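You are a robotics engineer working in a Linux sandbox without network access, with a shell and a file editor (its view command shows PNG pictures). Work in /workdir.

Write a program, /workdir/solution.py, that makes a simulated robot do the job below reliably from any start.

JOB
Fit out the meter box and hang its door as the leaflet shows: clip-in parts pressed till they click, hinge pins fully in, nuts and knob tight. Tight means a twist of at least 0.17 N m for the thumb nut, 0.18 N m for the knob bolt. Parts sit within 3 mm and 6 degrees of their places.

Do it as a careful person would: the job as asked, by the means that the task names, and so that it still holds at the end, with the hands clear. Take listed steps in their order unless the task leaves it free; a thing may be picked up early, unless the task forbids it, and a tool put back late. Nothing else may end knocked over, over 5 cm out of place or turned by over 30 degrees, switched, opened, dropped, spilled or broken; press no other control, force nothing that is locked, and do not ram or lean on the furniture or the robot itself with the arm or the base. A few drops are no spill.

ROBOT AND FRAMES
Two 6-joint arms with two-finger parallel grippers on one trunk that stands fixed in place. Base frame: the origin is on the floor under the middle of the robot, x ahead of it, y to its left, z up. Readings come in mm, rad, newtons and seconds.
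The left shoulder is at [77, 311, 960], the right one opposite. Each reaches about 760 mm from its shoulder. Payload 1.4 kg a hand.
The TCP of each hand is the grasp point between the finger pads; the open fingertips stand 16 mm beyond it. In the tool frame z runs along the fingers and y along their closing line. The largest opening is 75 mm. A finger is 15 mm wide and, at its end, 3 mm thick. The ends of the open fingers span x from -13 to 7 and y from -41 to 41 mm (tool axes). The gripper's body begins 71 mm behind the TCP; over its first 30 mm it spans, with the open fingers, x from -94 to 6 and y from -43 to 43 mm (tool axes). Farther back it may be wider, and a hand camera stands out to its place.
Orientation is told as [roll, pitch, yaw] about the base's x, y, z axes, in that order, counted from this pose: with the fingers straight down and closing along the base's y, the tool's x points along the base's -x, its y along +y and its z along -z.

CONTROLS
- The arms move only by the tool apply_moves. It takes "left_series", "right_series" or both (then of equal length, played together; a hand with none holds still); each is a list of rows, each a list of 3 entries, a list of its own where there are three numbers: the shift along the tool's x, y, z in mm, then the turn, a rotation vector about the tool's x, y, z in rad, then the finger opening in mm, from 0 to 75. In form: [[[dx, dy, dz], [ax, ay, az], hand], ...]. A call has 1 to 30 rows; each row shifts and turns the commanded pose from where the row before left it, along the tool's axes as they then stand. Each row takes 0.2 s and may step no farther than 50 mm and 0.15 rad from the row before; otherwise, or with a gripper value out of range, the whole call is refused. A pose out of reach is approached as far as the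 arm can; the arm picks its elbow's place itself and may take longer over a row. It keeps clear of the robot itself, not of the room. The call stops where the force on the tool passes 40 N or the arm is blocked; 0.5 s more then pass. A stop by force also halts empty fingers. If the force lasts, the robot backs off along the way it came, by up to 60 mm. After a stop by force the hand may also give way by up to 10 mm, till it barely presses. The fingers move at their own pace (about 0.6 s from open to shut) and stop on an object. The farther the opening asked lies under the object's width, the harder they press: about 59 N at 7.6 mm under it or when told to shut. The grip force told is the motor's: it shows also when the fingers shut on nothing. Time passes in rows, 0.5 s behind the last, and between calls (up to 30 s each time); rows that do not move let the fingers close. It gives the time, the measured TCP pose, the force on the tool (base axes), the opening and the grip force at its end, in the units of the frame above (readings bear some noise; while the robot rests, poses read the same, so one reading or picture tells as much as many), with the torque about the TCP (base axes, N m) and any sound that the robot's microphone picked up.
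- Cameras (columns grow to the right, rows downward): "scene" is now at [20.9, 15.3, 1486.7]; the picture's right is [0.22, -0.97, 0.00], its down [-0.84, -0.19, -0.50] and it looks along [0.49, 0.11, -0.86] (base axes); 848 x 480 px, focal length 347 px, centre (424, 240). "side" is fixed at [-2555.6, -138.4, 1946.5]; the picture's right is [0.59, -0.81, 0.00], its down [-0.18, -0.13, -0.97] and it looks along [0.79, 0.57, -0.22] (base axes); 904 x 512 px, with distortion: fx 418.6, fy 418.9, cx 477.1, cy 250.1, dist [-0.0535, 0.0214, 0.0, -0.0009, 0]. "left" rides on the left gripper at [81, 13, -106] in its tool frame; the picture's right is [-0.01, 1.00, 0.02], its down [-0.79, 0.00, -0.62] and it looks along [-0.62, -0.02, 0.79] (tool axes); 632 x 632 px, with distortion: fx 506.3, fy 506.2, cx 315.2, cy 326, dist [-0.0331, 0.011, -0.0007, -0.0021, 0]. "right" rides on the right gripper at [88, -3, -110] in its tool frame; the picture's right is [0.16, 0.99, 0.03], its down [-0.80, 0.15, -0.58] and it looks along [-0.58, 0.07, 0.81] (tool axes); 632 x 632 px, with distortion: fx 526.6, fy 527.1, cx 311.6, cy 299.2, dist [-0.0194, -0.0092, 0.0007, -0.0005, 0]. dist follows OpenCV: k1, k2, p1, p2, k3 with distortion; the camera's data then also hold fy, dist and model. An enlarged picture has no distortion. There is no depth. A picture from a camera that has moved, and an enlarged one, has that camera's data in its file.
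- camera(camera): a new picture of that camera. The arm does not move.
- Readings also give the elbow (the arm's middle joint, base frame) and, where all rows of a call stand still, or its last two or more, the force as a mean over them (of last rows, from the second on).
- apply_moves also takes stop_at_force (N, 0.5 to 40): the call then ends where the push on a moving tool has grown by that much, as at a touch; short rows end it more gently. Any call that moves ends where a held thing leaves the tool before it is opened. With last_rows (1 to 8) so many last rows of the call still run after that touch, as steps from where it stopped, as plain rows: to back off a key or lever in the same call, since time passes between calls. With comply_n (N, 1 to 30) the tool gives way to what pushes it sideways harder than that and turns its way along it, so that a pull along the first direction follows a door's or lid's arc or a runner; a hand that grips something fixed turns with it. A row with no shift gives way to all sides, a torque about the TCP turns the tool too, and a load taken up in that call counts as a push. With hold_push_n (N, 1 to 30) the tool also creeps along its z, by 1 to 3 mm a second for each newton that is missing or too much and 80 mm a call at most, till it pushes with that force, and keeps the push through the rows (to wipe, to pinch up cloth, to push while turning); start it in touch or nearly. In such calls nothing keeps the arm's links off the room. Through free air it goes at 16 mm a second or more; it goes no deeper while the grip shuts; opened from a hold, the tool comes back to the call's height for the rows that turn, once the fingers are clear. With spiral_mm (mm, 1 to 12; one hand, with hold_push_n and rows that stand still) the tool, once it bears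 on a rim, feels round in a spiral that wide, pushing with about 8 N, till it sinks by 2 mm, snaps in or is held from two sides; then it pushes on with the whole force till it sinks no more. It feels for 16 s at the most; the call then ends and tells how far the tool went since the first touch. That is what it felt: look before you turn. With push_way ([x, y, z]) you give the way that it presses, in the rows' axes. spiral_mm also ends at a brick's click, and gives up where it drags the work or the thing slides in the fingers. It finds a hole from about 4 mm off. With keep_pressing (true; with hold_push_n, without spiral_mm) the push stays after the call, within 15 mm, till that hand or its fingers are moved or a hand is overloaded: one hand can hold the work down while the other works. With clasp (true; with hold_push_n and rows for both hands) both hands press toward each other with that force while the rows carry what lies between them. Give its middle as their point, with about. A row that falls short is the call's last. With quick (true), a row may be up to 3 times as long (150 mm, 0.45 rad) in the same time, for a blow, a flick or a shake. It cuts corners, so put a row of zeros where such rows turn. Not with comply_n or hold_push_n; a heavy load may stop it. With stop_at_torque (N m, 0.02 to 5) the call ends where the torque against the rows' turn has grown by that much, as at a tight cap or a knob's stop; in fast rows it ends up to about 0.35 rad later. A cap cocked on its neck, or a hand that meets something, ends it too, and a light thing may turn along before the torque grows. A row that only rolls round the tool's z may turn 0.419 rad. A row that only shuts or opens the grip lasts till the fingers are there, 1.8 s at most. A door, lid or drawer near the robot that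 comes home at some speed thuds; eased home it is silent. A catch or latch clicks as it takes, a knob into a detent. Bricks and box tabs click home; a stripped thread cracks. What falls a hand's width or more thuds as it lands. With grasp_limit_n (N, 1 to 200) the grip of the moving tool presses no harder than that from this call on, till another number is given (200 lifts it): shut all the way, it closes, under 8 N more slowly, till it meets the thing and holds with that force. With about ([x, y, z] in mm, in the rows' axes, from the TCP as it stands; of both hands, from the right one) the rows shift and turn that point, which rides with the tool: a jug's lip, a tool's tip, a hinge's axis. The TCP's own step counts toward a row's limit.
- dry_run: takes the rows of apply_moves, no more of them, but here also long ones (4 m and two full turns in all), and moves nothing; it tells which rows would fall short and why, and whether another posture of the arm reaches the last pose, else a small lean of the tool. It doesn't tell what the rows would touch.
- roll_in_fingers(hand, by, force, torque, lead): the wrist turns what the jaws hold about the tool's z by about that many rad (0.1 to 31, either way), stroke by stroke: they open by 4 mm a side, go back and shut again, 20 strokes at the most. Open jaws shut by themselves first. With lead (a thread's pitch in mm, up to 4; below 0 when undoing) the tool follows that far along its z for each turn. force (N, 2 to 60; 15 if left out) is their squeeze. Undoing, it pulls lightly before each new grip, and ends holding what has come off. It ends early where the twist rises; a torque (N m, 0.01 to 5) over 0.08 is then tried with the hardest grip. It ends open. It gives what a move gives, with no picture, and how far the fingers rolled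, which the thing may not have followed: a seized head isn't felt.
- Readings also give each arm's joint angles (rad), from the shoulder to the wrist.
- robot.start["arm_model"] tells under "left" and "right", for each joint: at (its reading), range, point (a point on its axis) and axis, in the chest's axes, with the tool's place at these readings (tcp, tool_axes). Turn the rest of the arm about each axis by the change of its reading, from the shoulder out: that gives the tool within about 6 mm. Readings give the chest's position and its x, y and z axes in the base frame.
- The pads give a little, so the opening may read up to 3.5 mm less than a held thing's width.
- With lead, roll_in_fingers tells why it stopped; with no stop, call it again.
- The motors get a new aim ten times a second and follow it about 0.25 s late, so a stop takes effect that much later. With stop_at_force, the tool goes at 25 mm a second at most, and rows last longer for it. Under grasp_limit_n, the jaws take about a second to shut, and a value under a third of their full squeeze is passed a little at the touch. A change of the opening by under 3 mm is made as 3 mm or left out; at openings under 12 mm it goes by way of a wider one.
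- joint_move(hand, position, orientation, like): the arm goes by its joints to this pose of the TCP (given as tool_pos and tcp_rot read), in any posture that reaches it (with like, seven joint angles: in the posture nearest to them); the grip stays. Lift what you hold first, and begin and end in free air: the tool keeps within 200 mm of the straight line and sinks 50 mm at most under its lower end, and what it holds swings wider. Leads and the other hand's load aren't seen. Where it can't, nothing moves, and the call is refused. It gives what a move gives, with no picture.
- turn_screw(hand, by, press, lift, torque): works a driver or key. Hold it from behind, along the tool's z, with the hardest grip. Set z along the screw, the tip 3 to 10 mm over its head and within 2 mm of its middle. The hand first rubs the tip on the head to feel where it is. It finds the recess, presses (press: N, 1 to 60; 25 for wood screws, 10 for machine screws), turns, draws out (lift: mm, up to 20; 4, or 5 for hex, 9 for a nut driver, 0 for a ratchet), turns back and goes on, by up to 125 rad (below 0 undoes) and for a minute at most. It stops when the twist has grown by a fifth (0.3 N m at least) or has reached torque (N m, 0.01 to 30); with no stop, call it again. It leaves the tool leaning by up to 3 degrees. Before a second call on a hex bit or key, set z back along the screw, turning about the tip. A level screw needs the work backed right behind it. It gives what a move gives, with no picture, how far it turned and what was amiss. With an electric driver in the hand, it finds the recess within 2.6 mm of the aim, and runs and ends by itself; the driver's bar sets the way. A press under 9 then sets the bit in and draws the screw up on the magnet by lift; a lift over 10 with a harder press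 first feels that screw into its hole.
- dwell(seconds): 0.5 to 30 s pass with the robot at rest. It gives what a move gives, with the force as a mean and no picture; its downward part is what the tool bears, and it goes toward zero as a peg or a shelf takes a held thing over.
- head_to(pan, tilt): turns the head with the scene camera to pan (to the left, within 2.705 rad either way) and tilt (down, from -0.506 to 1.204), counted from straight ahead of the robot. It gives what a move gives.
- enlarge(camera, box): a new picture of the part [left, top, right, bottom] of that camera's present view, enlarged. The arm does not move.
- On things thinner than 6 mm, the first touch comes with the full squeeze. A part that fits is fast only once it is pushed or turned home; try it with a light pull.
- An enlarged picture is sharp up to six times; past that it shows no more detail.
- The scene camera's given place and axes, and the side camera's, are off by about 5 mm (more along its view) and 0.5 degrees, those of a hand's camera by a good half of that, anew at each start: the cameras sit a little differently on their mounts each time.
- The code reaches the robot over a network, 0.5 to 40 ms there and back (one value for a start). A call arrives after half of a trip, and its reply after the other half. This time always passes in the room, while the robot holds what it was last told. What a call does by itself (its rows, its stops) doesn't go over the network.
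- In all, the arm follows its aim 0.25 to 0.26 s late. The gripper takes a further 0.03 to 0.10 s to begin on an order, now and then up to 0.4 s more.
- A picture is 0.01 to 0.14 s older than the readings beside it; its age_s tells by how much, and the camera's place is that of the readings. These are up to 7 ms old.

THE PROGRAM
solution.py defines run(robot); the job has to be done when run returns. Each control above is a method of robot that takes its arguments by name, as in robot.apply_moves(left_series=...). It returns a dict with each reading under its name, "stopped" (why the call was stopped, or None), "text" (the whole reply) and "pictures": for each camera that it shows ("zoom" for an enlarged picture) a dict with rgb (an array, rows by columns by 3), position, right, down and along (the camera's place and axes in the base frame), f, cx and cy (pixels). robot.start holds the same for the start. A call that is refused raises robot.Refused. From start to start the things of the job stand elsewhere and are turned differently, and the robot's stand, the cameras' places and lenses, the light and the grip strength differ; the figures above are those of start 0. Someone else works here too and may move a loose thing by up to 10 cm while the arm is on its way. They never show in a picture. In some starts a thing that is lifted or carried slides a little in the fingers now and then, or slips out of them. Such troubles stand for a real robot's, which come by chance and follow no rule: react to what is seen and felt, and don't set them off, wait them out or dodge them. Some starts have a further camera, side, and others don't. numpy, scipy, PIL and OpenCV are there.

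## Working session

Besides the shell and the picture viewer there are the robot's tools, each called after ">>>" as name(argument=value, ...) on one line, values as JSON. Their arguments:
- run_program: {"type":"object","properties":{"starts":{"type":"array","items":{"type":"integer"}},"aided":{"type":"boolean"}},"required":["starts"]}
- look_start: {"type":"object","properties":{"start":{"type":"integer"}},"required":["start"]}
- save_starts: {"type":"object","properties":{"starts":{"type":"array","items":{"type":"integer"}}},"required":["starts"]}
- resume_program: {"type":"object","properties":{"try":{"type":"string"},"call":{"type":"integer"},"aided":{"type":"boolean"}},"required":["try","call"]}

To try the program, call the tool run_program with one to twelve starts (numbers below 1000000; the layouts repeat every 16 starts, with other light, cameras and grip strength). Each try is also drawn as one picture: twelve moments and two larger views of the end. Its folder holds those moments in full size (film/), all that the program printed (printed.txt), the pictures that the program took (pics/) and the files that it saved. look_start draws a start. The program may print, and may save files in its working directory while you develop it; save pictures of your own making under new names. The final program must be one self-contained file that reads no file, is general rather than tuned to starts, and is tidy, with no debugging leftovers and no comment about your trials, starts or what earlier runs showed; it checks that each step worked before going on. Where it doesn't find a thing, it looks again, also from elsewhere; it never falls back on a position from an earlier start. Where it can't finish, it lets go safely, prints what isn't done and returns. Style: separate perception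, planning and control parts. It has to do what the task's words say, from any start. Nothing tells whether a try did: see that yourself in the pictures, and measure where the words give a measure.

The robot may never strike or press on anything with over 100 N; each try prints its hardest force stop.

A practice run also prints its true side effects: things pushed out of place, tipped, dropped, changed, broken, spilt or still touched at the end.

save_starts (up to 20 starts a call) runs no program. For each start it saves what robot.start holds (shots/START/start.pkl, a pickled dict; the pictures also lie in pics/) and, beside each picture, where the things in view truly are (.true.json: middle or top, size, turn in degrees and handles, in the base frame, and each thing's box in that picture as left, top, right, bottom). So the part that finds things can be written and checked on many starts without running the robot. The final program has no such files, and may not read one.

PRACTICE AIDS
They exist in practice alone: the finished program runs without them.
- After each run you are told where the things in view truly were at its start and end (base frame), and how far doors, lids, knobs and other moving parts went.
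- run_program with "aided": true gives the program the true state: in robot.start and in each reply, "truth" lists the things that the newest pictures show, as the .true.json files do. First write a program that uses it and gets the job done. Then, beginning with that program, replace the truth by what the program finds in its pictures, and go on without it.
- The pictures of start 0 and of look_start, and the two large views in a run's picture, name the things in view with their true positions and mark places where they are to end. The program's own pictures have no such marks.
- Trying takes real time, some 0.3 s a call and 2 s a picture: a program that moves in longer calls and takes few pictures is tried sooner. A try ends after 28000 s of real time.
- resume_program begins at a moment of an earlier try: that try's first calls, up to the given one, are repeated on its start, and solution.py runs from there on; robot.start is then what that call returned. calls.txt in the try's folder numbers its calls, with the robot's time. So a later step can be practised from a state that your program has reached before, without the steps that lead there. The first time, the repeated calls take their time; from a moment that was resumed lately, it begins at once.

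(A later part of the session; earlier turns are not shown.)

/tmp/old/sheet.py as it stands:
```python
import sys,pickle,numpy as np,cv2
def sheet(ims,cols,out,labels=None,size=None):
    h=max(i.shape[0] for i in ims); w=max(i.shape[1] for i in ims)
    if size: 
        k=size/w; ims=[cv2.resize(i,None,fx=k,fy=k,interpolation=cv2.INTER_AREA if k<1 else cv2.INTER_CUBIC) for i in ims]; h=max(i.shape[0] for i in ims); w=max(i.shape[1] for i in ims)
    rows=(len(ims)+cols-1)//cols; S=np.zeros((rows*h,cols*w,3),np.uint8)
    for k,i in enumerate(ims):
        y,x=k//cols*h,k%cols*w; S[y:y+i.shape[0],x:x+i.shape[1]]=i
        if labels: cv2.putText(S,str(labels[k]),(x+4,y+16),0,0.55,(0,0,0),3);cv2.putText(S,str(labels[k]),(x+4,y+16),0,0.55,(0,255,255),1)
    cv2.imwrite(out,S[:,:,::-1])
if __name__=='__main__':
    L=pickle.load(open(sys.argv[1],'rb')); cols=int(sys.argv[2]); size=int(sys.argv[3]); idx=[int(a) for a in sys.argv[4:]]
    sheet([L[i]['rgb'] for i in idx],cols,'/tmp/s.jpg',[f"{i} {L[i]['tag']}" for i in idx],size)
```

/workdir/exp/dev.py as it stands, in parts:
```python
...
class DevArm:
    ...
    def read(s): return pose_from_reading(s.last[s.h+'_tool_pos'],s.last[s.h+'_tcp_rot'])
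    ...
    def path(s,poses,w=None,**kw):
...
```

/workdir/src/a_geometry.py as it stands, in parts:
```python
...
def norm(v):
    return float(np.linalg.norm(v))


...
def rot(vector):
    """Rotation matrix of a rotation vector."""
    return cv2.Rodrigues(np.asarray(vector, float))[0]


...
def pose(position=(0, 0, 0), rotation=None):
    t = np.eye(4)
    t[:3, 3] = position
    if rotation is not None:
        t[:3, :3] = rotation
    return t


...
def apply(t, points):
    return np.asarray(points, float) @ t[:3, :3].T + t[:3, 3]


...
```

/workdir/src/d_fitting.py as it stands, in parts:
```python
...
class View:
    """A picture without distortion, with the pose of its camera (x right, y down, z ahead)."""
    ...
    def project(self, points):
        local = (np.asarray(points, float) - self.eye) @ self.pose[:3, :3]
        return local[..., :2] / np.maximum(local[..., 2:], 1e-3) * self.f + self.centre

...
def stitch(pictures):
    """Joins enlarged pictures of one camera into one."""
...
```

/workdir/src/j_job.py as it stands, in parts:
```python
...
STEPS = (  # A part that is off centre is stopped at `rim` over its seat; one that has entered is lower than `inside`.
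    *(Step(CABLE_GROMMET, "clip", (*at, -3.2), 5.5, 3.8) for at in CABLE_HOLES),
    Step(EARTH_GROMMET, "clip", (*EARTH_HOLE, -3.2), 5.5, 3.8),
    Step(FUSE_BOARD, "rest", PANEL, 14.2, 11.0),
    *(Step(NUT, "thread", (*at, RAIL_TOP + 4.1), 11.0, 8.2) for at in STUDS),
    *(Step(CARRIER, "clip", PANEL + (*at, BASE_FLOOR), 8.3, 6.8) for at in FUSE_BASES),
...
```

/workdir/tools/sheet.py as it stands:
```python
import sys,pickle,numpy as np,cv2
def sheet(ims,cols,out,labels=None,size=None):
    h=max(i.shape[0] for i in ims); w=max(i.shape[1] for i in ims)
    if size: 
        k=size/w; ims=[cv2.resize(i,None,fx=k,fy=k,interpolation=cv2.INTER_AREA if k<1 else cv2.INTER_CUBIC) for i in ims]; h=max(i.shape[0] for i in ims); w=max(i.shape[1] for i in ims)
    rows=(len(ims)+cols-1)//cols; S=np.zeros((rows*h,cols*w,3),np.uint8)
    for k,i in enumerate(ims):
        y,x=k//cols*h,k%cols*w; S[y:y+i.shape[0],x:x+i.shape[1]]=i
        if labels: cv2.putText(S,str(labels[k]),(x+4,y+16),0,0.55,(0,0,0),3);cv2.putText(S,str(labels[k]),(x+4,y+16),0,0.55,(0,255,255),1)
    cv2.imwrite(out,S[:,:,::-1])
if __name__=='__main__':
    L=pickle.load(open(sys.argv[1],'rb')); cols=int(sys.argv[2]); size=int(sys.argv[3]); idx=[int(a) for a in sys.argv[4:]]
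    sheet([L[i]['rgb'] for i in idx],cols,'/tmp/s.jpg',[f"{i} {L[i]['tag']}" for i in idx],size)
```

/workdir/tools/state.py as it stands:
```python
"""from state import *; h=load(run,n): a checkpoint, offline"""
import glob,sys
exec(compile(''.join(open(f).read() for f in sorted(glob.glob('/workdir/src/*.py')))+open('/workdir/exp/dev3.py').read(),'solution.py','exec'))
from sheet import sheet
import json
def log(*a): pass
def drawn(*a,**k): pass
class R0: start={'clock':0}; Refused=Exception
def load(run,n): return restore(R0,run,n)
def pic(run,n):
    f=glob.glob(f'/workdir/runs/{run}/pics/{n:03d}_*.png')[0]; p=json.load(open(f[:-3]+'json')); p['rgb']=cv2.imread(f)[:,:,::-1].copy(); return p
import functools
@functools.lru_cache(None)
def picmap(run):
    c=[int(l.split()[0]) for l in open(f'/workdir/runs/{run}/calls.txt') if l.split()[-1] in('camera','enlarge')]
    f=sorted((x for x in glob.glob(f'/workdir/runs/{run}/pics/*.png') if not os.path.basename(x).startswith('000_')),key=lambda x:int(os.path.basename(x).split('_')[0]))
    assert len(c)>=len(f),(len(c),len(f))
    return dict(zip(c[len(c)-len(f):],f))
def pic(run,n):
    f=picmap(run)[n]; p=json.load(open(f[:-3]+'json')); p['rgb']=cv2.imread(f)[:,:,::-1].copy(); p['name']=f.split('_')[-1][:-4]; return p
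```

```bash
cd /workdir; ls runs/061_start1000 runs/061_start1000/film; head -3 runs/061_start1000/calls.txt; cd tools; cat > b_end.py <<'E'
from state import *
J=pickle.load(open('/workdir/data/jigs2.pkl','rb'))
D={1000:([598,131,827],[701,8,820],[706,248,820],[623,158,788],[638,158,823],[511,132,824]),
1001:([553,143,823],[655,29,816],[652,258,816],[575,170,786],[590,171,819],[470,141,820]),
1002:([659,80,825],[769,-22,818],[745,202,818],[678,109,788],[694,111,821],[578,71,821]),
1003:([575,174,837],[688,69,830],[663,299,830],[594,204,799],[610,205,833],[492,164,833]),
1004:([600,182,834],[707,76,827],[690,302,827],[619,211,797],[635,212,830],[517,176,830]),
1005:([646,146,832],[742,24,825],[754,256,825],[672,172,793],[686,172,828],[562,149,828]),
1006:([662,-34,829],[761,-160,822],[772,81,822],[686,-8,789],[703,-7,825],[574,-31,825]),
1007:([610,68,839],[721,-50,832],[713,193,832],[633,98,799],[649,98,835],[522,65,836]),
1008:([558,75,834],[658,-41,827],[658,189,827],[581,102,796],[596,102,830],[473,74,830]),
1009:([612,-82,825],[699,-207,819],[722,21,819],[636,-58,788],[652,-59,822],[529,-74,822])}
S=[STEPS[13],STEPS[15],STEPS[14],STEPS[11],STEPS[17],STEPS[16]]
M=np.array([apply(pose(s.seat,s.turn),s.kind.shape.middle) for s in S])
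for n,P in D.items():
    s=J[n%16][1]; P=np.array(P,float); a=M*s-(M*s).mean(0); b=P-P.mean(0)
    y=math.atan2((a[:,0]*b[:,1]-a[:,1]*b[:,0]).sum(),(a[:,:2]*b[:,:2]).sum()); r=b@rot(Z*y)-a
    print(n,f'scale {s:.3f} pins {norm(P[1]-P[2]):.1f} want {norm(M[1]-M[2])*s:.1f} residuals',np.linalg.norm(r,axis=1).round(1))
E
OMP_NUM_THREADS=1 python3 b_end.py
```

```text
runs/061_start1000:
calls.txt
film
film.png
pics
printed.txt
solution.py

runs/061_start1000/film:
00_0s.png
01_51s.png
02_145s.png
03_212s.png
04_345s.png
05_544s.png
06_827s.png
07_1074s.png
08_1322s.png
09_1545s.png
10_1899s.png
11_2303s.png
1 1.2 s joint_move
2 2.5 s joint_move
3 3.6 s head_to
1000 scale 0.984 pins 240.1 want 238.2 residuals [1.2 1.2 1.  0.5 0.6 1.3]
1001 scale 0.940 pins 229.0 want 227.5 residuals [0.9 1.3 0.8 0.7 0.9 1.3]
1002 scale 0.925 pins 225.3 want 223.9 residuals [0.5 1.  0.5 0.7 0.8 0.6]
1003 scale 0.947 pins 231.4 want 229.2 residuals [0.7 1.5 0.7 1.1 0.2 0.8]
1004 scale 0.929 pins 226.6 want 224.8 residuals [0.6 1.4 0.7 1.1 0.4 0.6]
1005 scale 0.955 pins 232.3 want 231.0 residuals [0.9 0.9 0.4 1.1 0.9 1. ]
1006 scale 0.992 pins 241.3 want 239.9 residuals [1.  0.8 0.6 1.3 0.9 0.7]
1007 scale 0.999 pins 243.1 want 241.7 residuals [1.  0.9 0.9 0.6 0.5 1.4]
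1008 scale 0.944 pins 230.0 want 228.4 residuals [0.8 1.1 0.6 0.5 0.5 1.2]
1009 scale 0.940 pins 229.2 want 227.5 residuals [1.5 1.1 0.7 0.9 0.5 0.9]
```

View /workdir/runs/061_start1006/film.png

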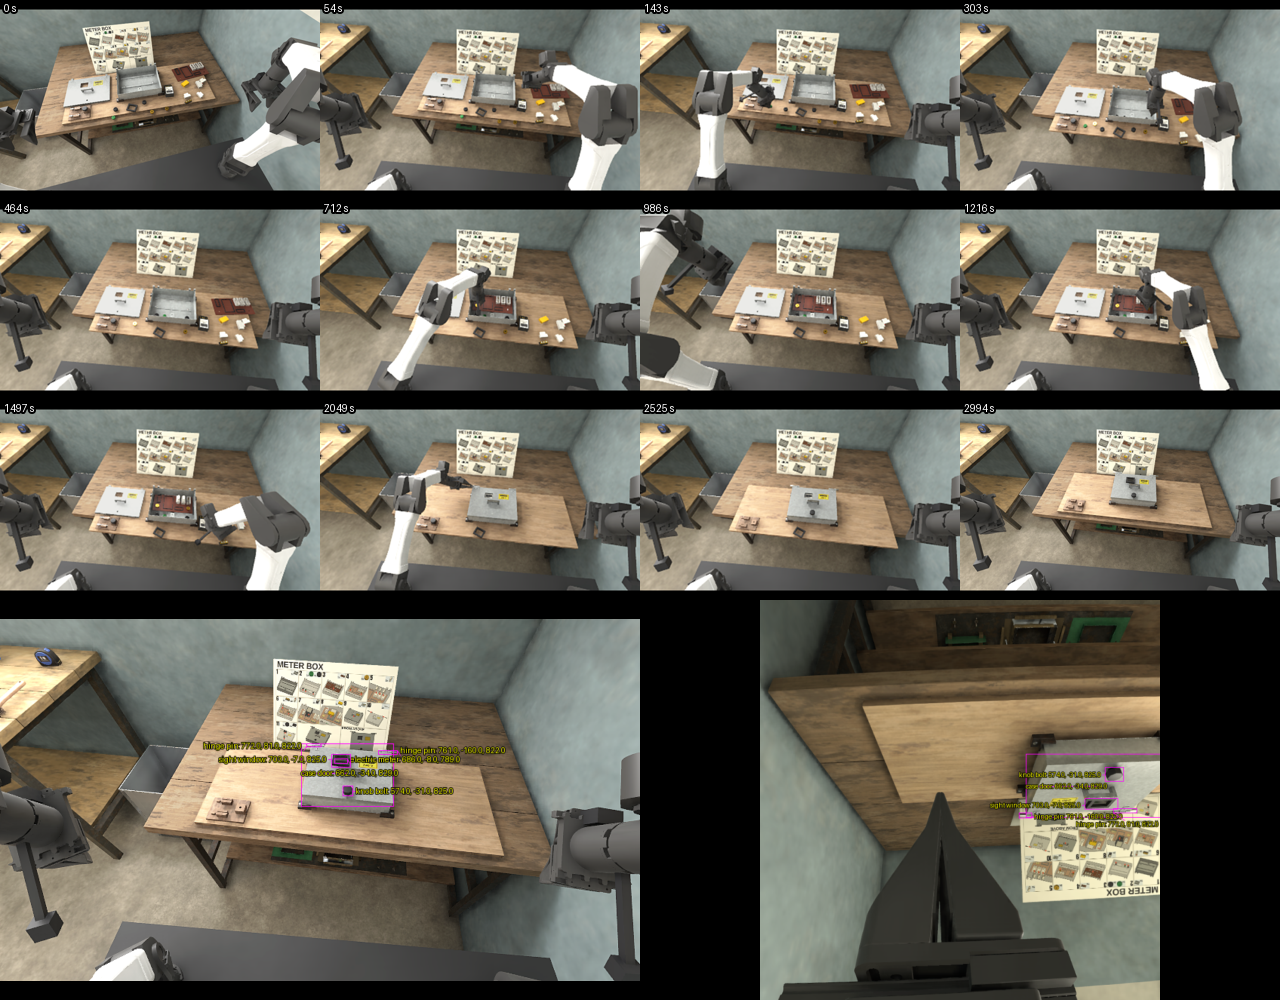

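```bash
cd /workdir/tools; cat > b_inside.py <<'E'
import sys,glob,os,cv2,numpy as np
from sheet import sheet
ims=[];L=[]
for d in sorted(glob.glob(f'/workdir/runs/{sys.argv[1]}_*')):
    F=sorted((f for f in glob.glob(d+'/pics/*.png') if f.endswith(('left.png','right.png'))),key=lambda x:int(os.path.basename(x).split('_')[0]))
    for f in F[::-1]:
        im=cv2.imread(f); h=cv2.cvtColor(im[::2,::2],cv2.COLOR_BGR2HSV); H,S,V=cv2.split(h)
        brown=(((H<9)|(H>172))&(S>70)&(V>30)).mean(); yellow=((H>17)&(H<34)&(S>185)&(V>50))[100:190,100:220].mean()
        if brown>.03 and yellow>.12: ims.append(cv2.resize(im[:440,:,::-1],None,fx=.62,fy=.62,interpolation=cv2.INTER_AREA)); L.append(d[-4:]+' '+os.path.basename(f)); break
sheet(ims,4,'/tmp/s.jpg',L); print(L)
E
OMP_NUM_THREADS=1 python3 b_inside.py 061
```

```text
['1008 944_right.png']
```

View /tmp/s.jpg

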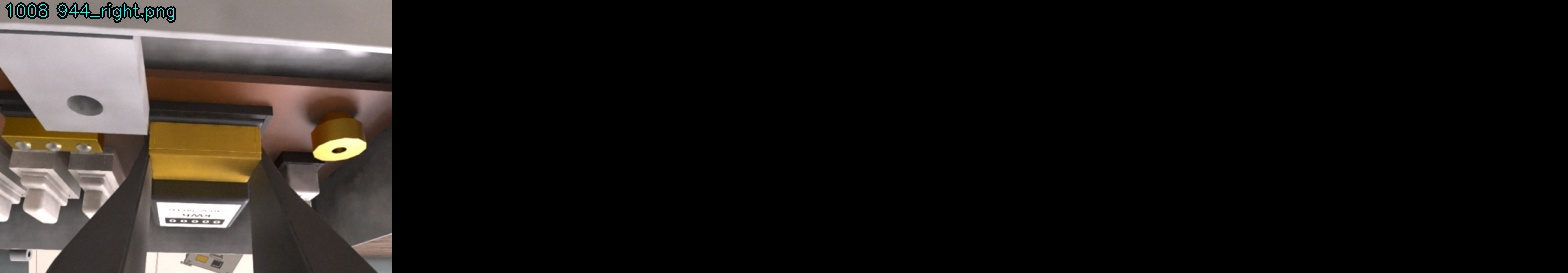

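```bash
cd /workdir/tools; sed -i 's/((H<9)|(H>172))&(S>70)/((H<11)|(H>168))\&(S>60)/; s/(S>185)/(S>160)/; s/brown>.03 and yellow>.12/brown>.012 and yellow>.15/' b_inside.py; OMP_NUM_THREADS=1 python3 b_inside.py 061
```

```text
['1000 1037_left.png', '1001 1131_left.png', '1002 1165_left.png', '1004 1017_left.png', '1005 1013_left.png', '1006 1149_right.png', '1007 896_right.png', '1008 944_right.png', '1009 1234_right.png']
```

View /tmp/s.jpg

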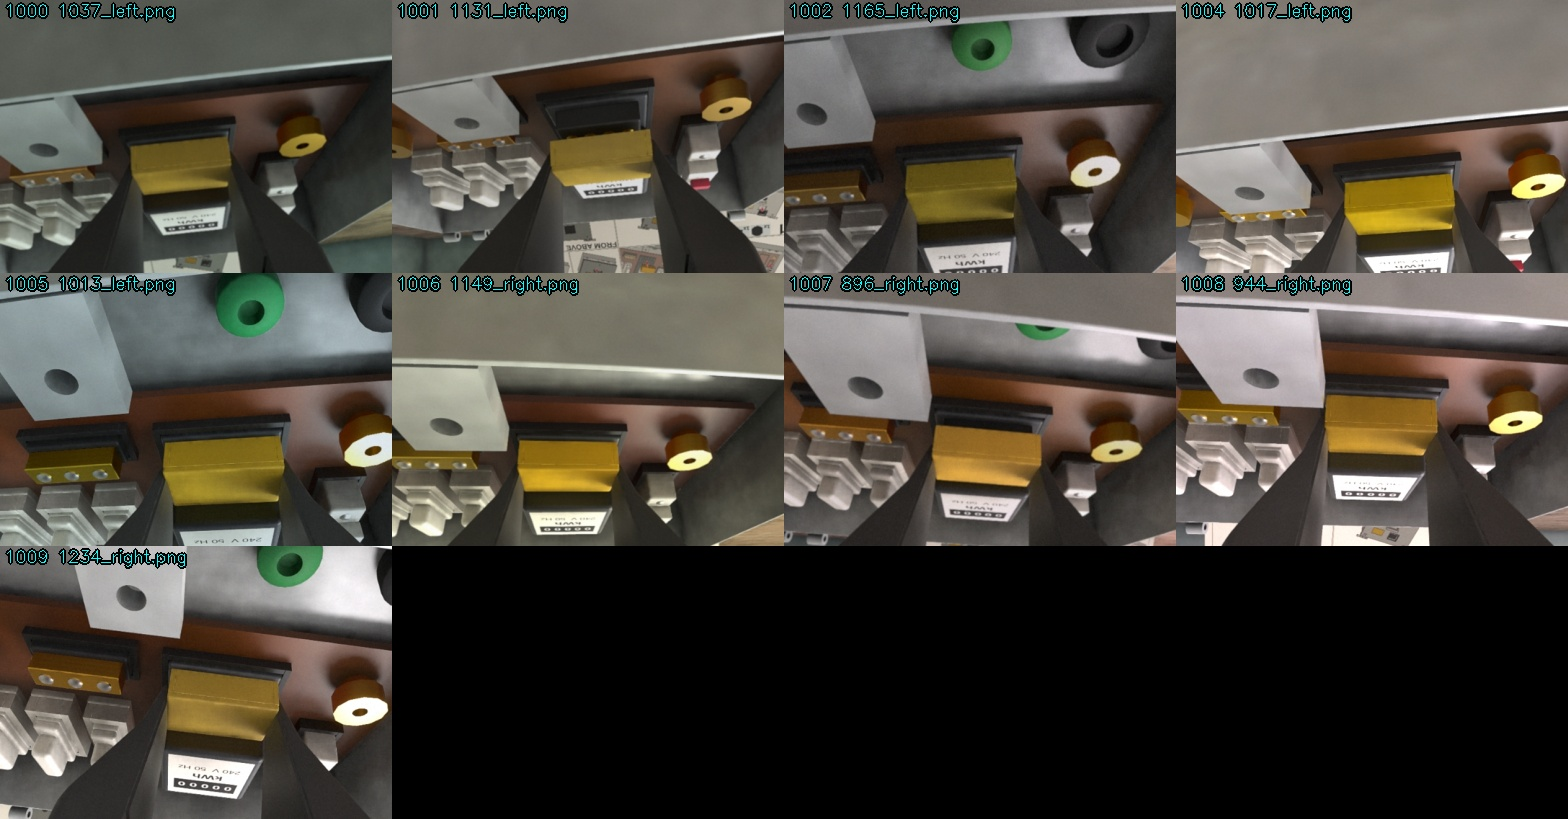

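```bash
cd /workdir/tools; cat > b_last.py <<'E'
from state import *
ims=[];L=[]
for d in sorted(glob.glob(f'/workdir/runs/{sys.argv[1]}_*')):
    run=os.path.basename(d); M=picmap(run); n=max(M); ns=[]
    while n in M and 'zoom' in M[n]: ns.append(n); n-=1
    v=View(stitch([pic(run,k) for k in ns]))
    P=eval(open('b_end.py').read().split('D=')[1].split('\nS=')[0])[int(run[-4:])]
    u=v.project(np.array(P[0],float)+[10,0,0]).astype(int)
    im=v.rgb[max(u[1]-290,0):u[1]+290,u[0]-430:u[0]+430]; ims.append(cv2.resize(im,None,fx=.46,fy=.46,interpolation=cv2.INTER_AREA)); L.append(run[-4:])
run='061_start1003'; M=picmap(run)
for n in sorted(M)[::-1]:
    if M[n].endswith(('left.png','right.png')):
        im=cv2.imread(M[n]); H,S,V=cv2.split(cv2.cvtColor(im[::2,::2],cv2.COLOR_BGR2HSV))
        if ((H>17)&(H<38)&(S>140)&(V>40))[100:190,100:220].mean()>.15: ims.append(cv2.resize(im[:430,:,::-1],None,fx=.62,fy=.62,interpolation=cv2.INTER_AREA)); L.append(f'1003 {n}'); break
sheet(ims,4,'/tmp/s.jpg',L)
E
OMP_NUM_THREADS=1 python3 b_last.py 061; cd ..; for f in runs/059_*/log.txt runs/060_*/log.txt; do awk '/ twist /{a=b;b=c;c=d;d=$4} /CHECKPOINT (thumb|knob)/{printf "%s %s %s %s %s | ",$4,a,b,c,d} END{print ""}' $f; done; grep -h "crack" runs/05[0-9]_*/log.txt | wc -l
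```

```text
thumb -0.01 0.04 0.21 0.41 | thumb -0.01 0.05 0.31 0.51 | knob 0.05 0.07 0.10 0.48 | 
thumb 0.02 0.02 0.06 0.36 | thumb 0.04 0.05 0.05 0.63 | knob 0.06 0.17 0.33 0.34 | 
thumb 0.05 0.13 0.02 0.43 | thumb 0.05 0.05 -0.02 0.37 | knob 0.17 0.26 0.44 0.90 | 
thumb 0.21 -0.03 -0.07 0.58 | thumb -0.02 0.08 0.03 0.48 | knob 0.01 0.07 0.07 0.42 | 
thumb 0.05 0.07 0.02 0.41 | thumb 0.04 0.03 0.08 0.47 | knob 0.02 0.03 0.25 0.35 | 
thumb 0.04 0.06 0.09 0.57 | thumb 0.02 0.02 -0.01 0.41 | knob 0.11 0.09 0.04 0.40 | 
thumb 0.06 0.02 0.06 0.38 | thumb 0.07 0.09 0.18 0.39 | knob 0.05 0.16 0.32 0.42 | 

thumb 0.08 0.03 0.13 0.44 | thumb 0.01 0.08 0.05 0.42 | knob 0.02 0.05 0.23 0.40 | 

thumb 0.03 0.02 0.06 0.35 | thumb 0.03 0.06 0.31 0.51 | knob 0.04 0.05 0.10 0.45 | 
thumb 0.05 0.01 0.10 0.44 | thumb 0.12 0.06 0.30 0.42 | knob 0.05 0.01 0.26 0.35 | 
thumb 0.05 0.04 0.29 0.43 | 
0
```

View /tmp/s.jpg

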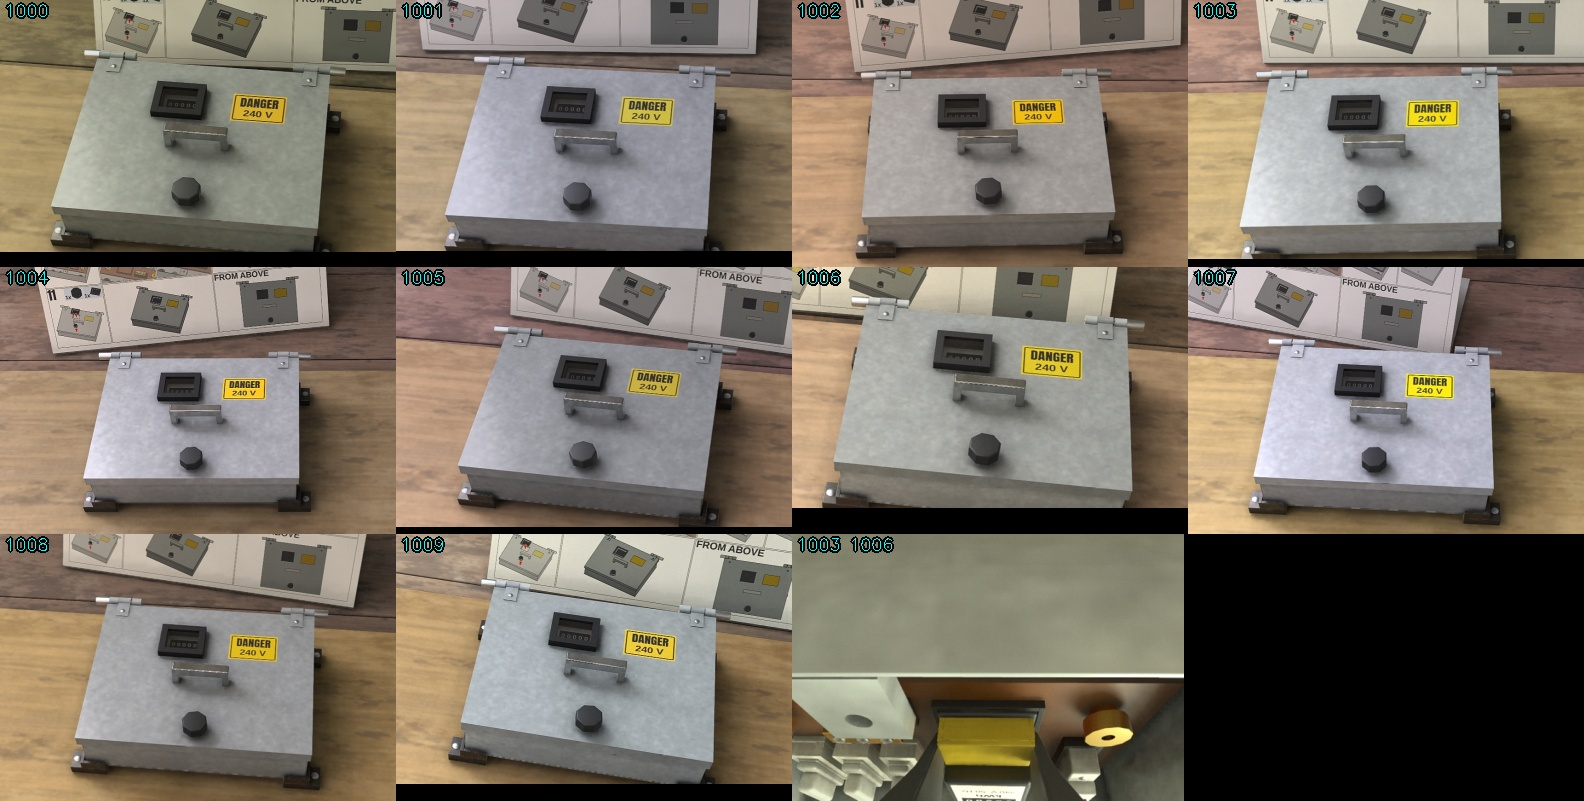

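```bash
cd /workdir && md5sum solution.py bak/46/solution.py && wc -l solution.py && python3 -c "import ast;ast.parse(open('solution.py').read());print('ok')" && grep -nE "open\(|pickle|np\.load|imwrite|truth" solution.py | head; free -m; ls
```

```text
90419846b31080b19dbac76a7aff62d3  solution.py
90419846b31080b19dbac76a7aff62d3  bak/46/solution.py
2848 solution.py
ok
               total        used        free      shared  buff/cache   available
Mem:            3987         427        3263          13         576        3560
Swap:              0           0           0
bak
data
exp
mk.sh
pics
runs
shots
solution.py
src
start0
tools
```

>>> run_program(starts=[1010,1011,1012,1013,1014,1015,1016,1017,1018,1019], aided=false)

```text
start 1010: the simulator could not run this start; take another

start 1011: the simulator could not run this start; take another

start 1012: the simulator could not run this start; take another

start 1013: the simulator could not run this start; take another

start 1014: the simulator could not run this start; take another

start 1015: the simulator could not run this start; take another

start 1016: the simulator could not run this start; take another

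start 1017: the simulator could not run this start; take another

start 1018: the simulator could not run this start; take another

start 1019: the simulator could not run this start; take another
```

```bash
cd /workdir && ls -lt runs | head -8; ls runs/062* 2>/dev/null | head -30; df -h /workdir /tmp; free -m; du -sh runs
```

```text
total 676
drwxr-xr-x 4 agent agent 4096 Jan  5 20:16 062_start1016
drwxr-xr-x 4 agent agent 4096 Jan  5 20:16 062_start1011
drwxr-xr-x 4 agent agent 4096 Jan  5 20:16 062_start1017
drwxr-xr-x 4 agent agent 4096 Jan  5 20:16 062_start1018
drwxr-xr-x 4 agent agent 4096 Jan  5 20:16 062_start1013
drwxr-xr-x 4 agent agent 4096 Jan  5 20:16 062_start1015
drwxr-xr-x 4 agent agent 4096 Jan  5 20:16 062_start1010
runs/062_start1010:
pics
printed.txt
solution.py

runs/062_start1011:
pics
printed.txt
solution.py

runs/062_start1012:
pics
printed.txt
solution.py

runs/062_start1013:
pics
printed.txt
solution.py

runs/062_start1014:
pics
printed.txt
solution.py

runs/062_start1015:
pics
printed.txt
solution.py

Filesystem      Size  Used Avail Use% Mounted on
/dev/vda        252G   48G   34G  59% /
/dev/vda        252G   48G   34G  59% /
               total        used        free      shared  buff/cache   available
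Mem:            3987         468        2327          13        1486        3518
Swap:              0           0           0
46G	runs
```

```bash
cd /workdir && for d in runs/062_*; do echo "== $d  pics: $(ls $d/pics | wc -l)  last: $(ls -t $d/pics | head -1) $(stat -c %y $d/pics/$(ls -t $d/pics | head -1) | cut -c12-19)"; cat $d/printed.txt | tail -8; done; ls runs/061_start1000/pics | wc -l; du -sh runs/061_start1000; df -i /workdir
```

```text
== runs/062_start1010  pics: 658  last: 000_left.json 00:00:00
Trying again after trouble: the fingers don't get round the electric meter
== runs/062_start1011  pics: 620  last: 000_left.json 00:00:00
Trying again after trouble: a pose is out of reach
== runs/062_start1012  pics: 608  last: 000_left.json 00:00:00
== runs/062_start1013  pics: 618  last: 000_left.json 00:00:00
== runs/062_start1014  pics: 1310  last: 000_left.json 00:00:00
Trying again after trouble: no thumb nut is to be seen
Trying again after trouble: no thumb nut is to be seen
Trying again after trouble: no thumb nut is to be seen
Trying again after trouble: no thumb nut is to be seen
Trying again after trouble: no thumb nut is to be seen
Trying again after trouble: no thumb nut is to be seen
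Trying again after trouble: no thumb nut is to be seen
Trying again after trouble: no thumb nut is to be seen
== runs/062_start1015  pics: 712  last: 000_left.json 00:00:00
Trying again after trouble: stopped in row 6 (right hand): the held thing left the tool; the commanded pose is now the measured one
== runs/062_start1016  pics: 616  last: 000_left.json 00:00:00
== runs/062_start1017  pics: 694  last: 000_left.json 00:00:00
Trying again after trouble: stopped in row 13 (left hand): the held thing left the tool; the commanded pose is now the measured one
Trying again after trouble: a pose is out of reach
Trying again after trouble: stopped in row 1 (left hand): the force on the tool passed its limit at 40 N (the readings are from after the stop); the commanded pose is now the measured one
Trying again after trouble: stopped in row 6 (left hand): the held thing left the tool; the commanded pose is now the measured one
== runs/062_start1018  pics: 730  last: 000_left.json 00:00:00
Trying again after trouble: the fingers shut to 0.0 mm on the 19.4 mm of the earth grommet
== runs/062_start1019  pics: 718  last: 000_left.json 00:00:00
Trying again after trouble: the fingers shut to 9.6 mm on the 28.3 mm of the fuse carrier
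Trying again after trouble: stopped in row 1 (left hand): the force on the tool passed its limit at 40 N (the readings are from after the stop); the commanded pose is now the measured one
718
162M	runs/061_start1000
Filesystem       Inodes  IUsed    IFree IUse% Mounted on
/dev/vda       16777216 109571 16667645    1% /
```

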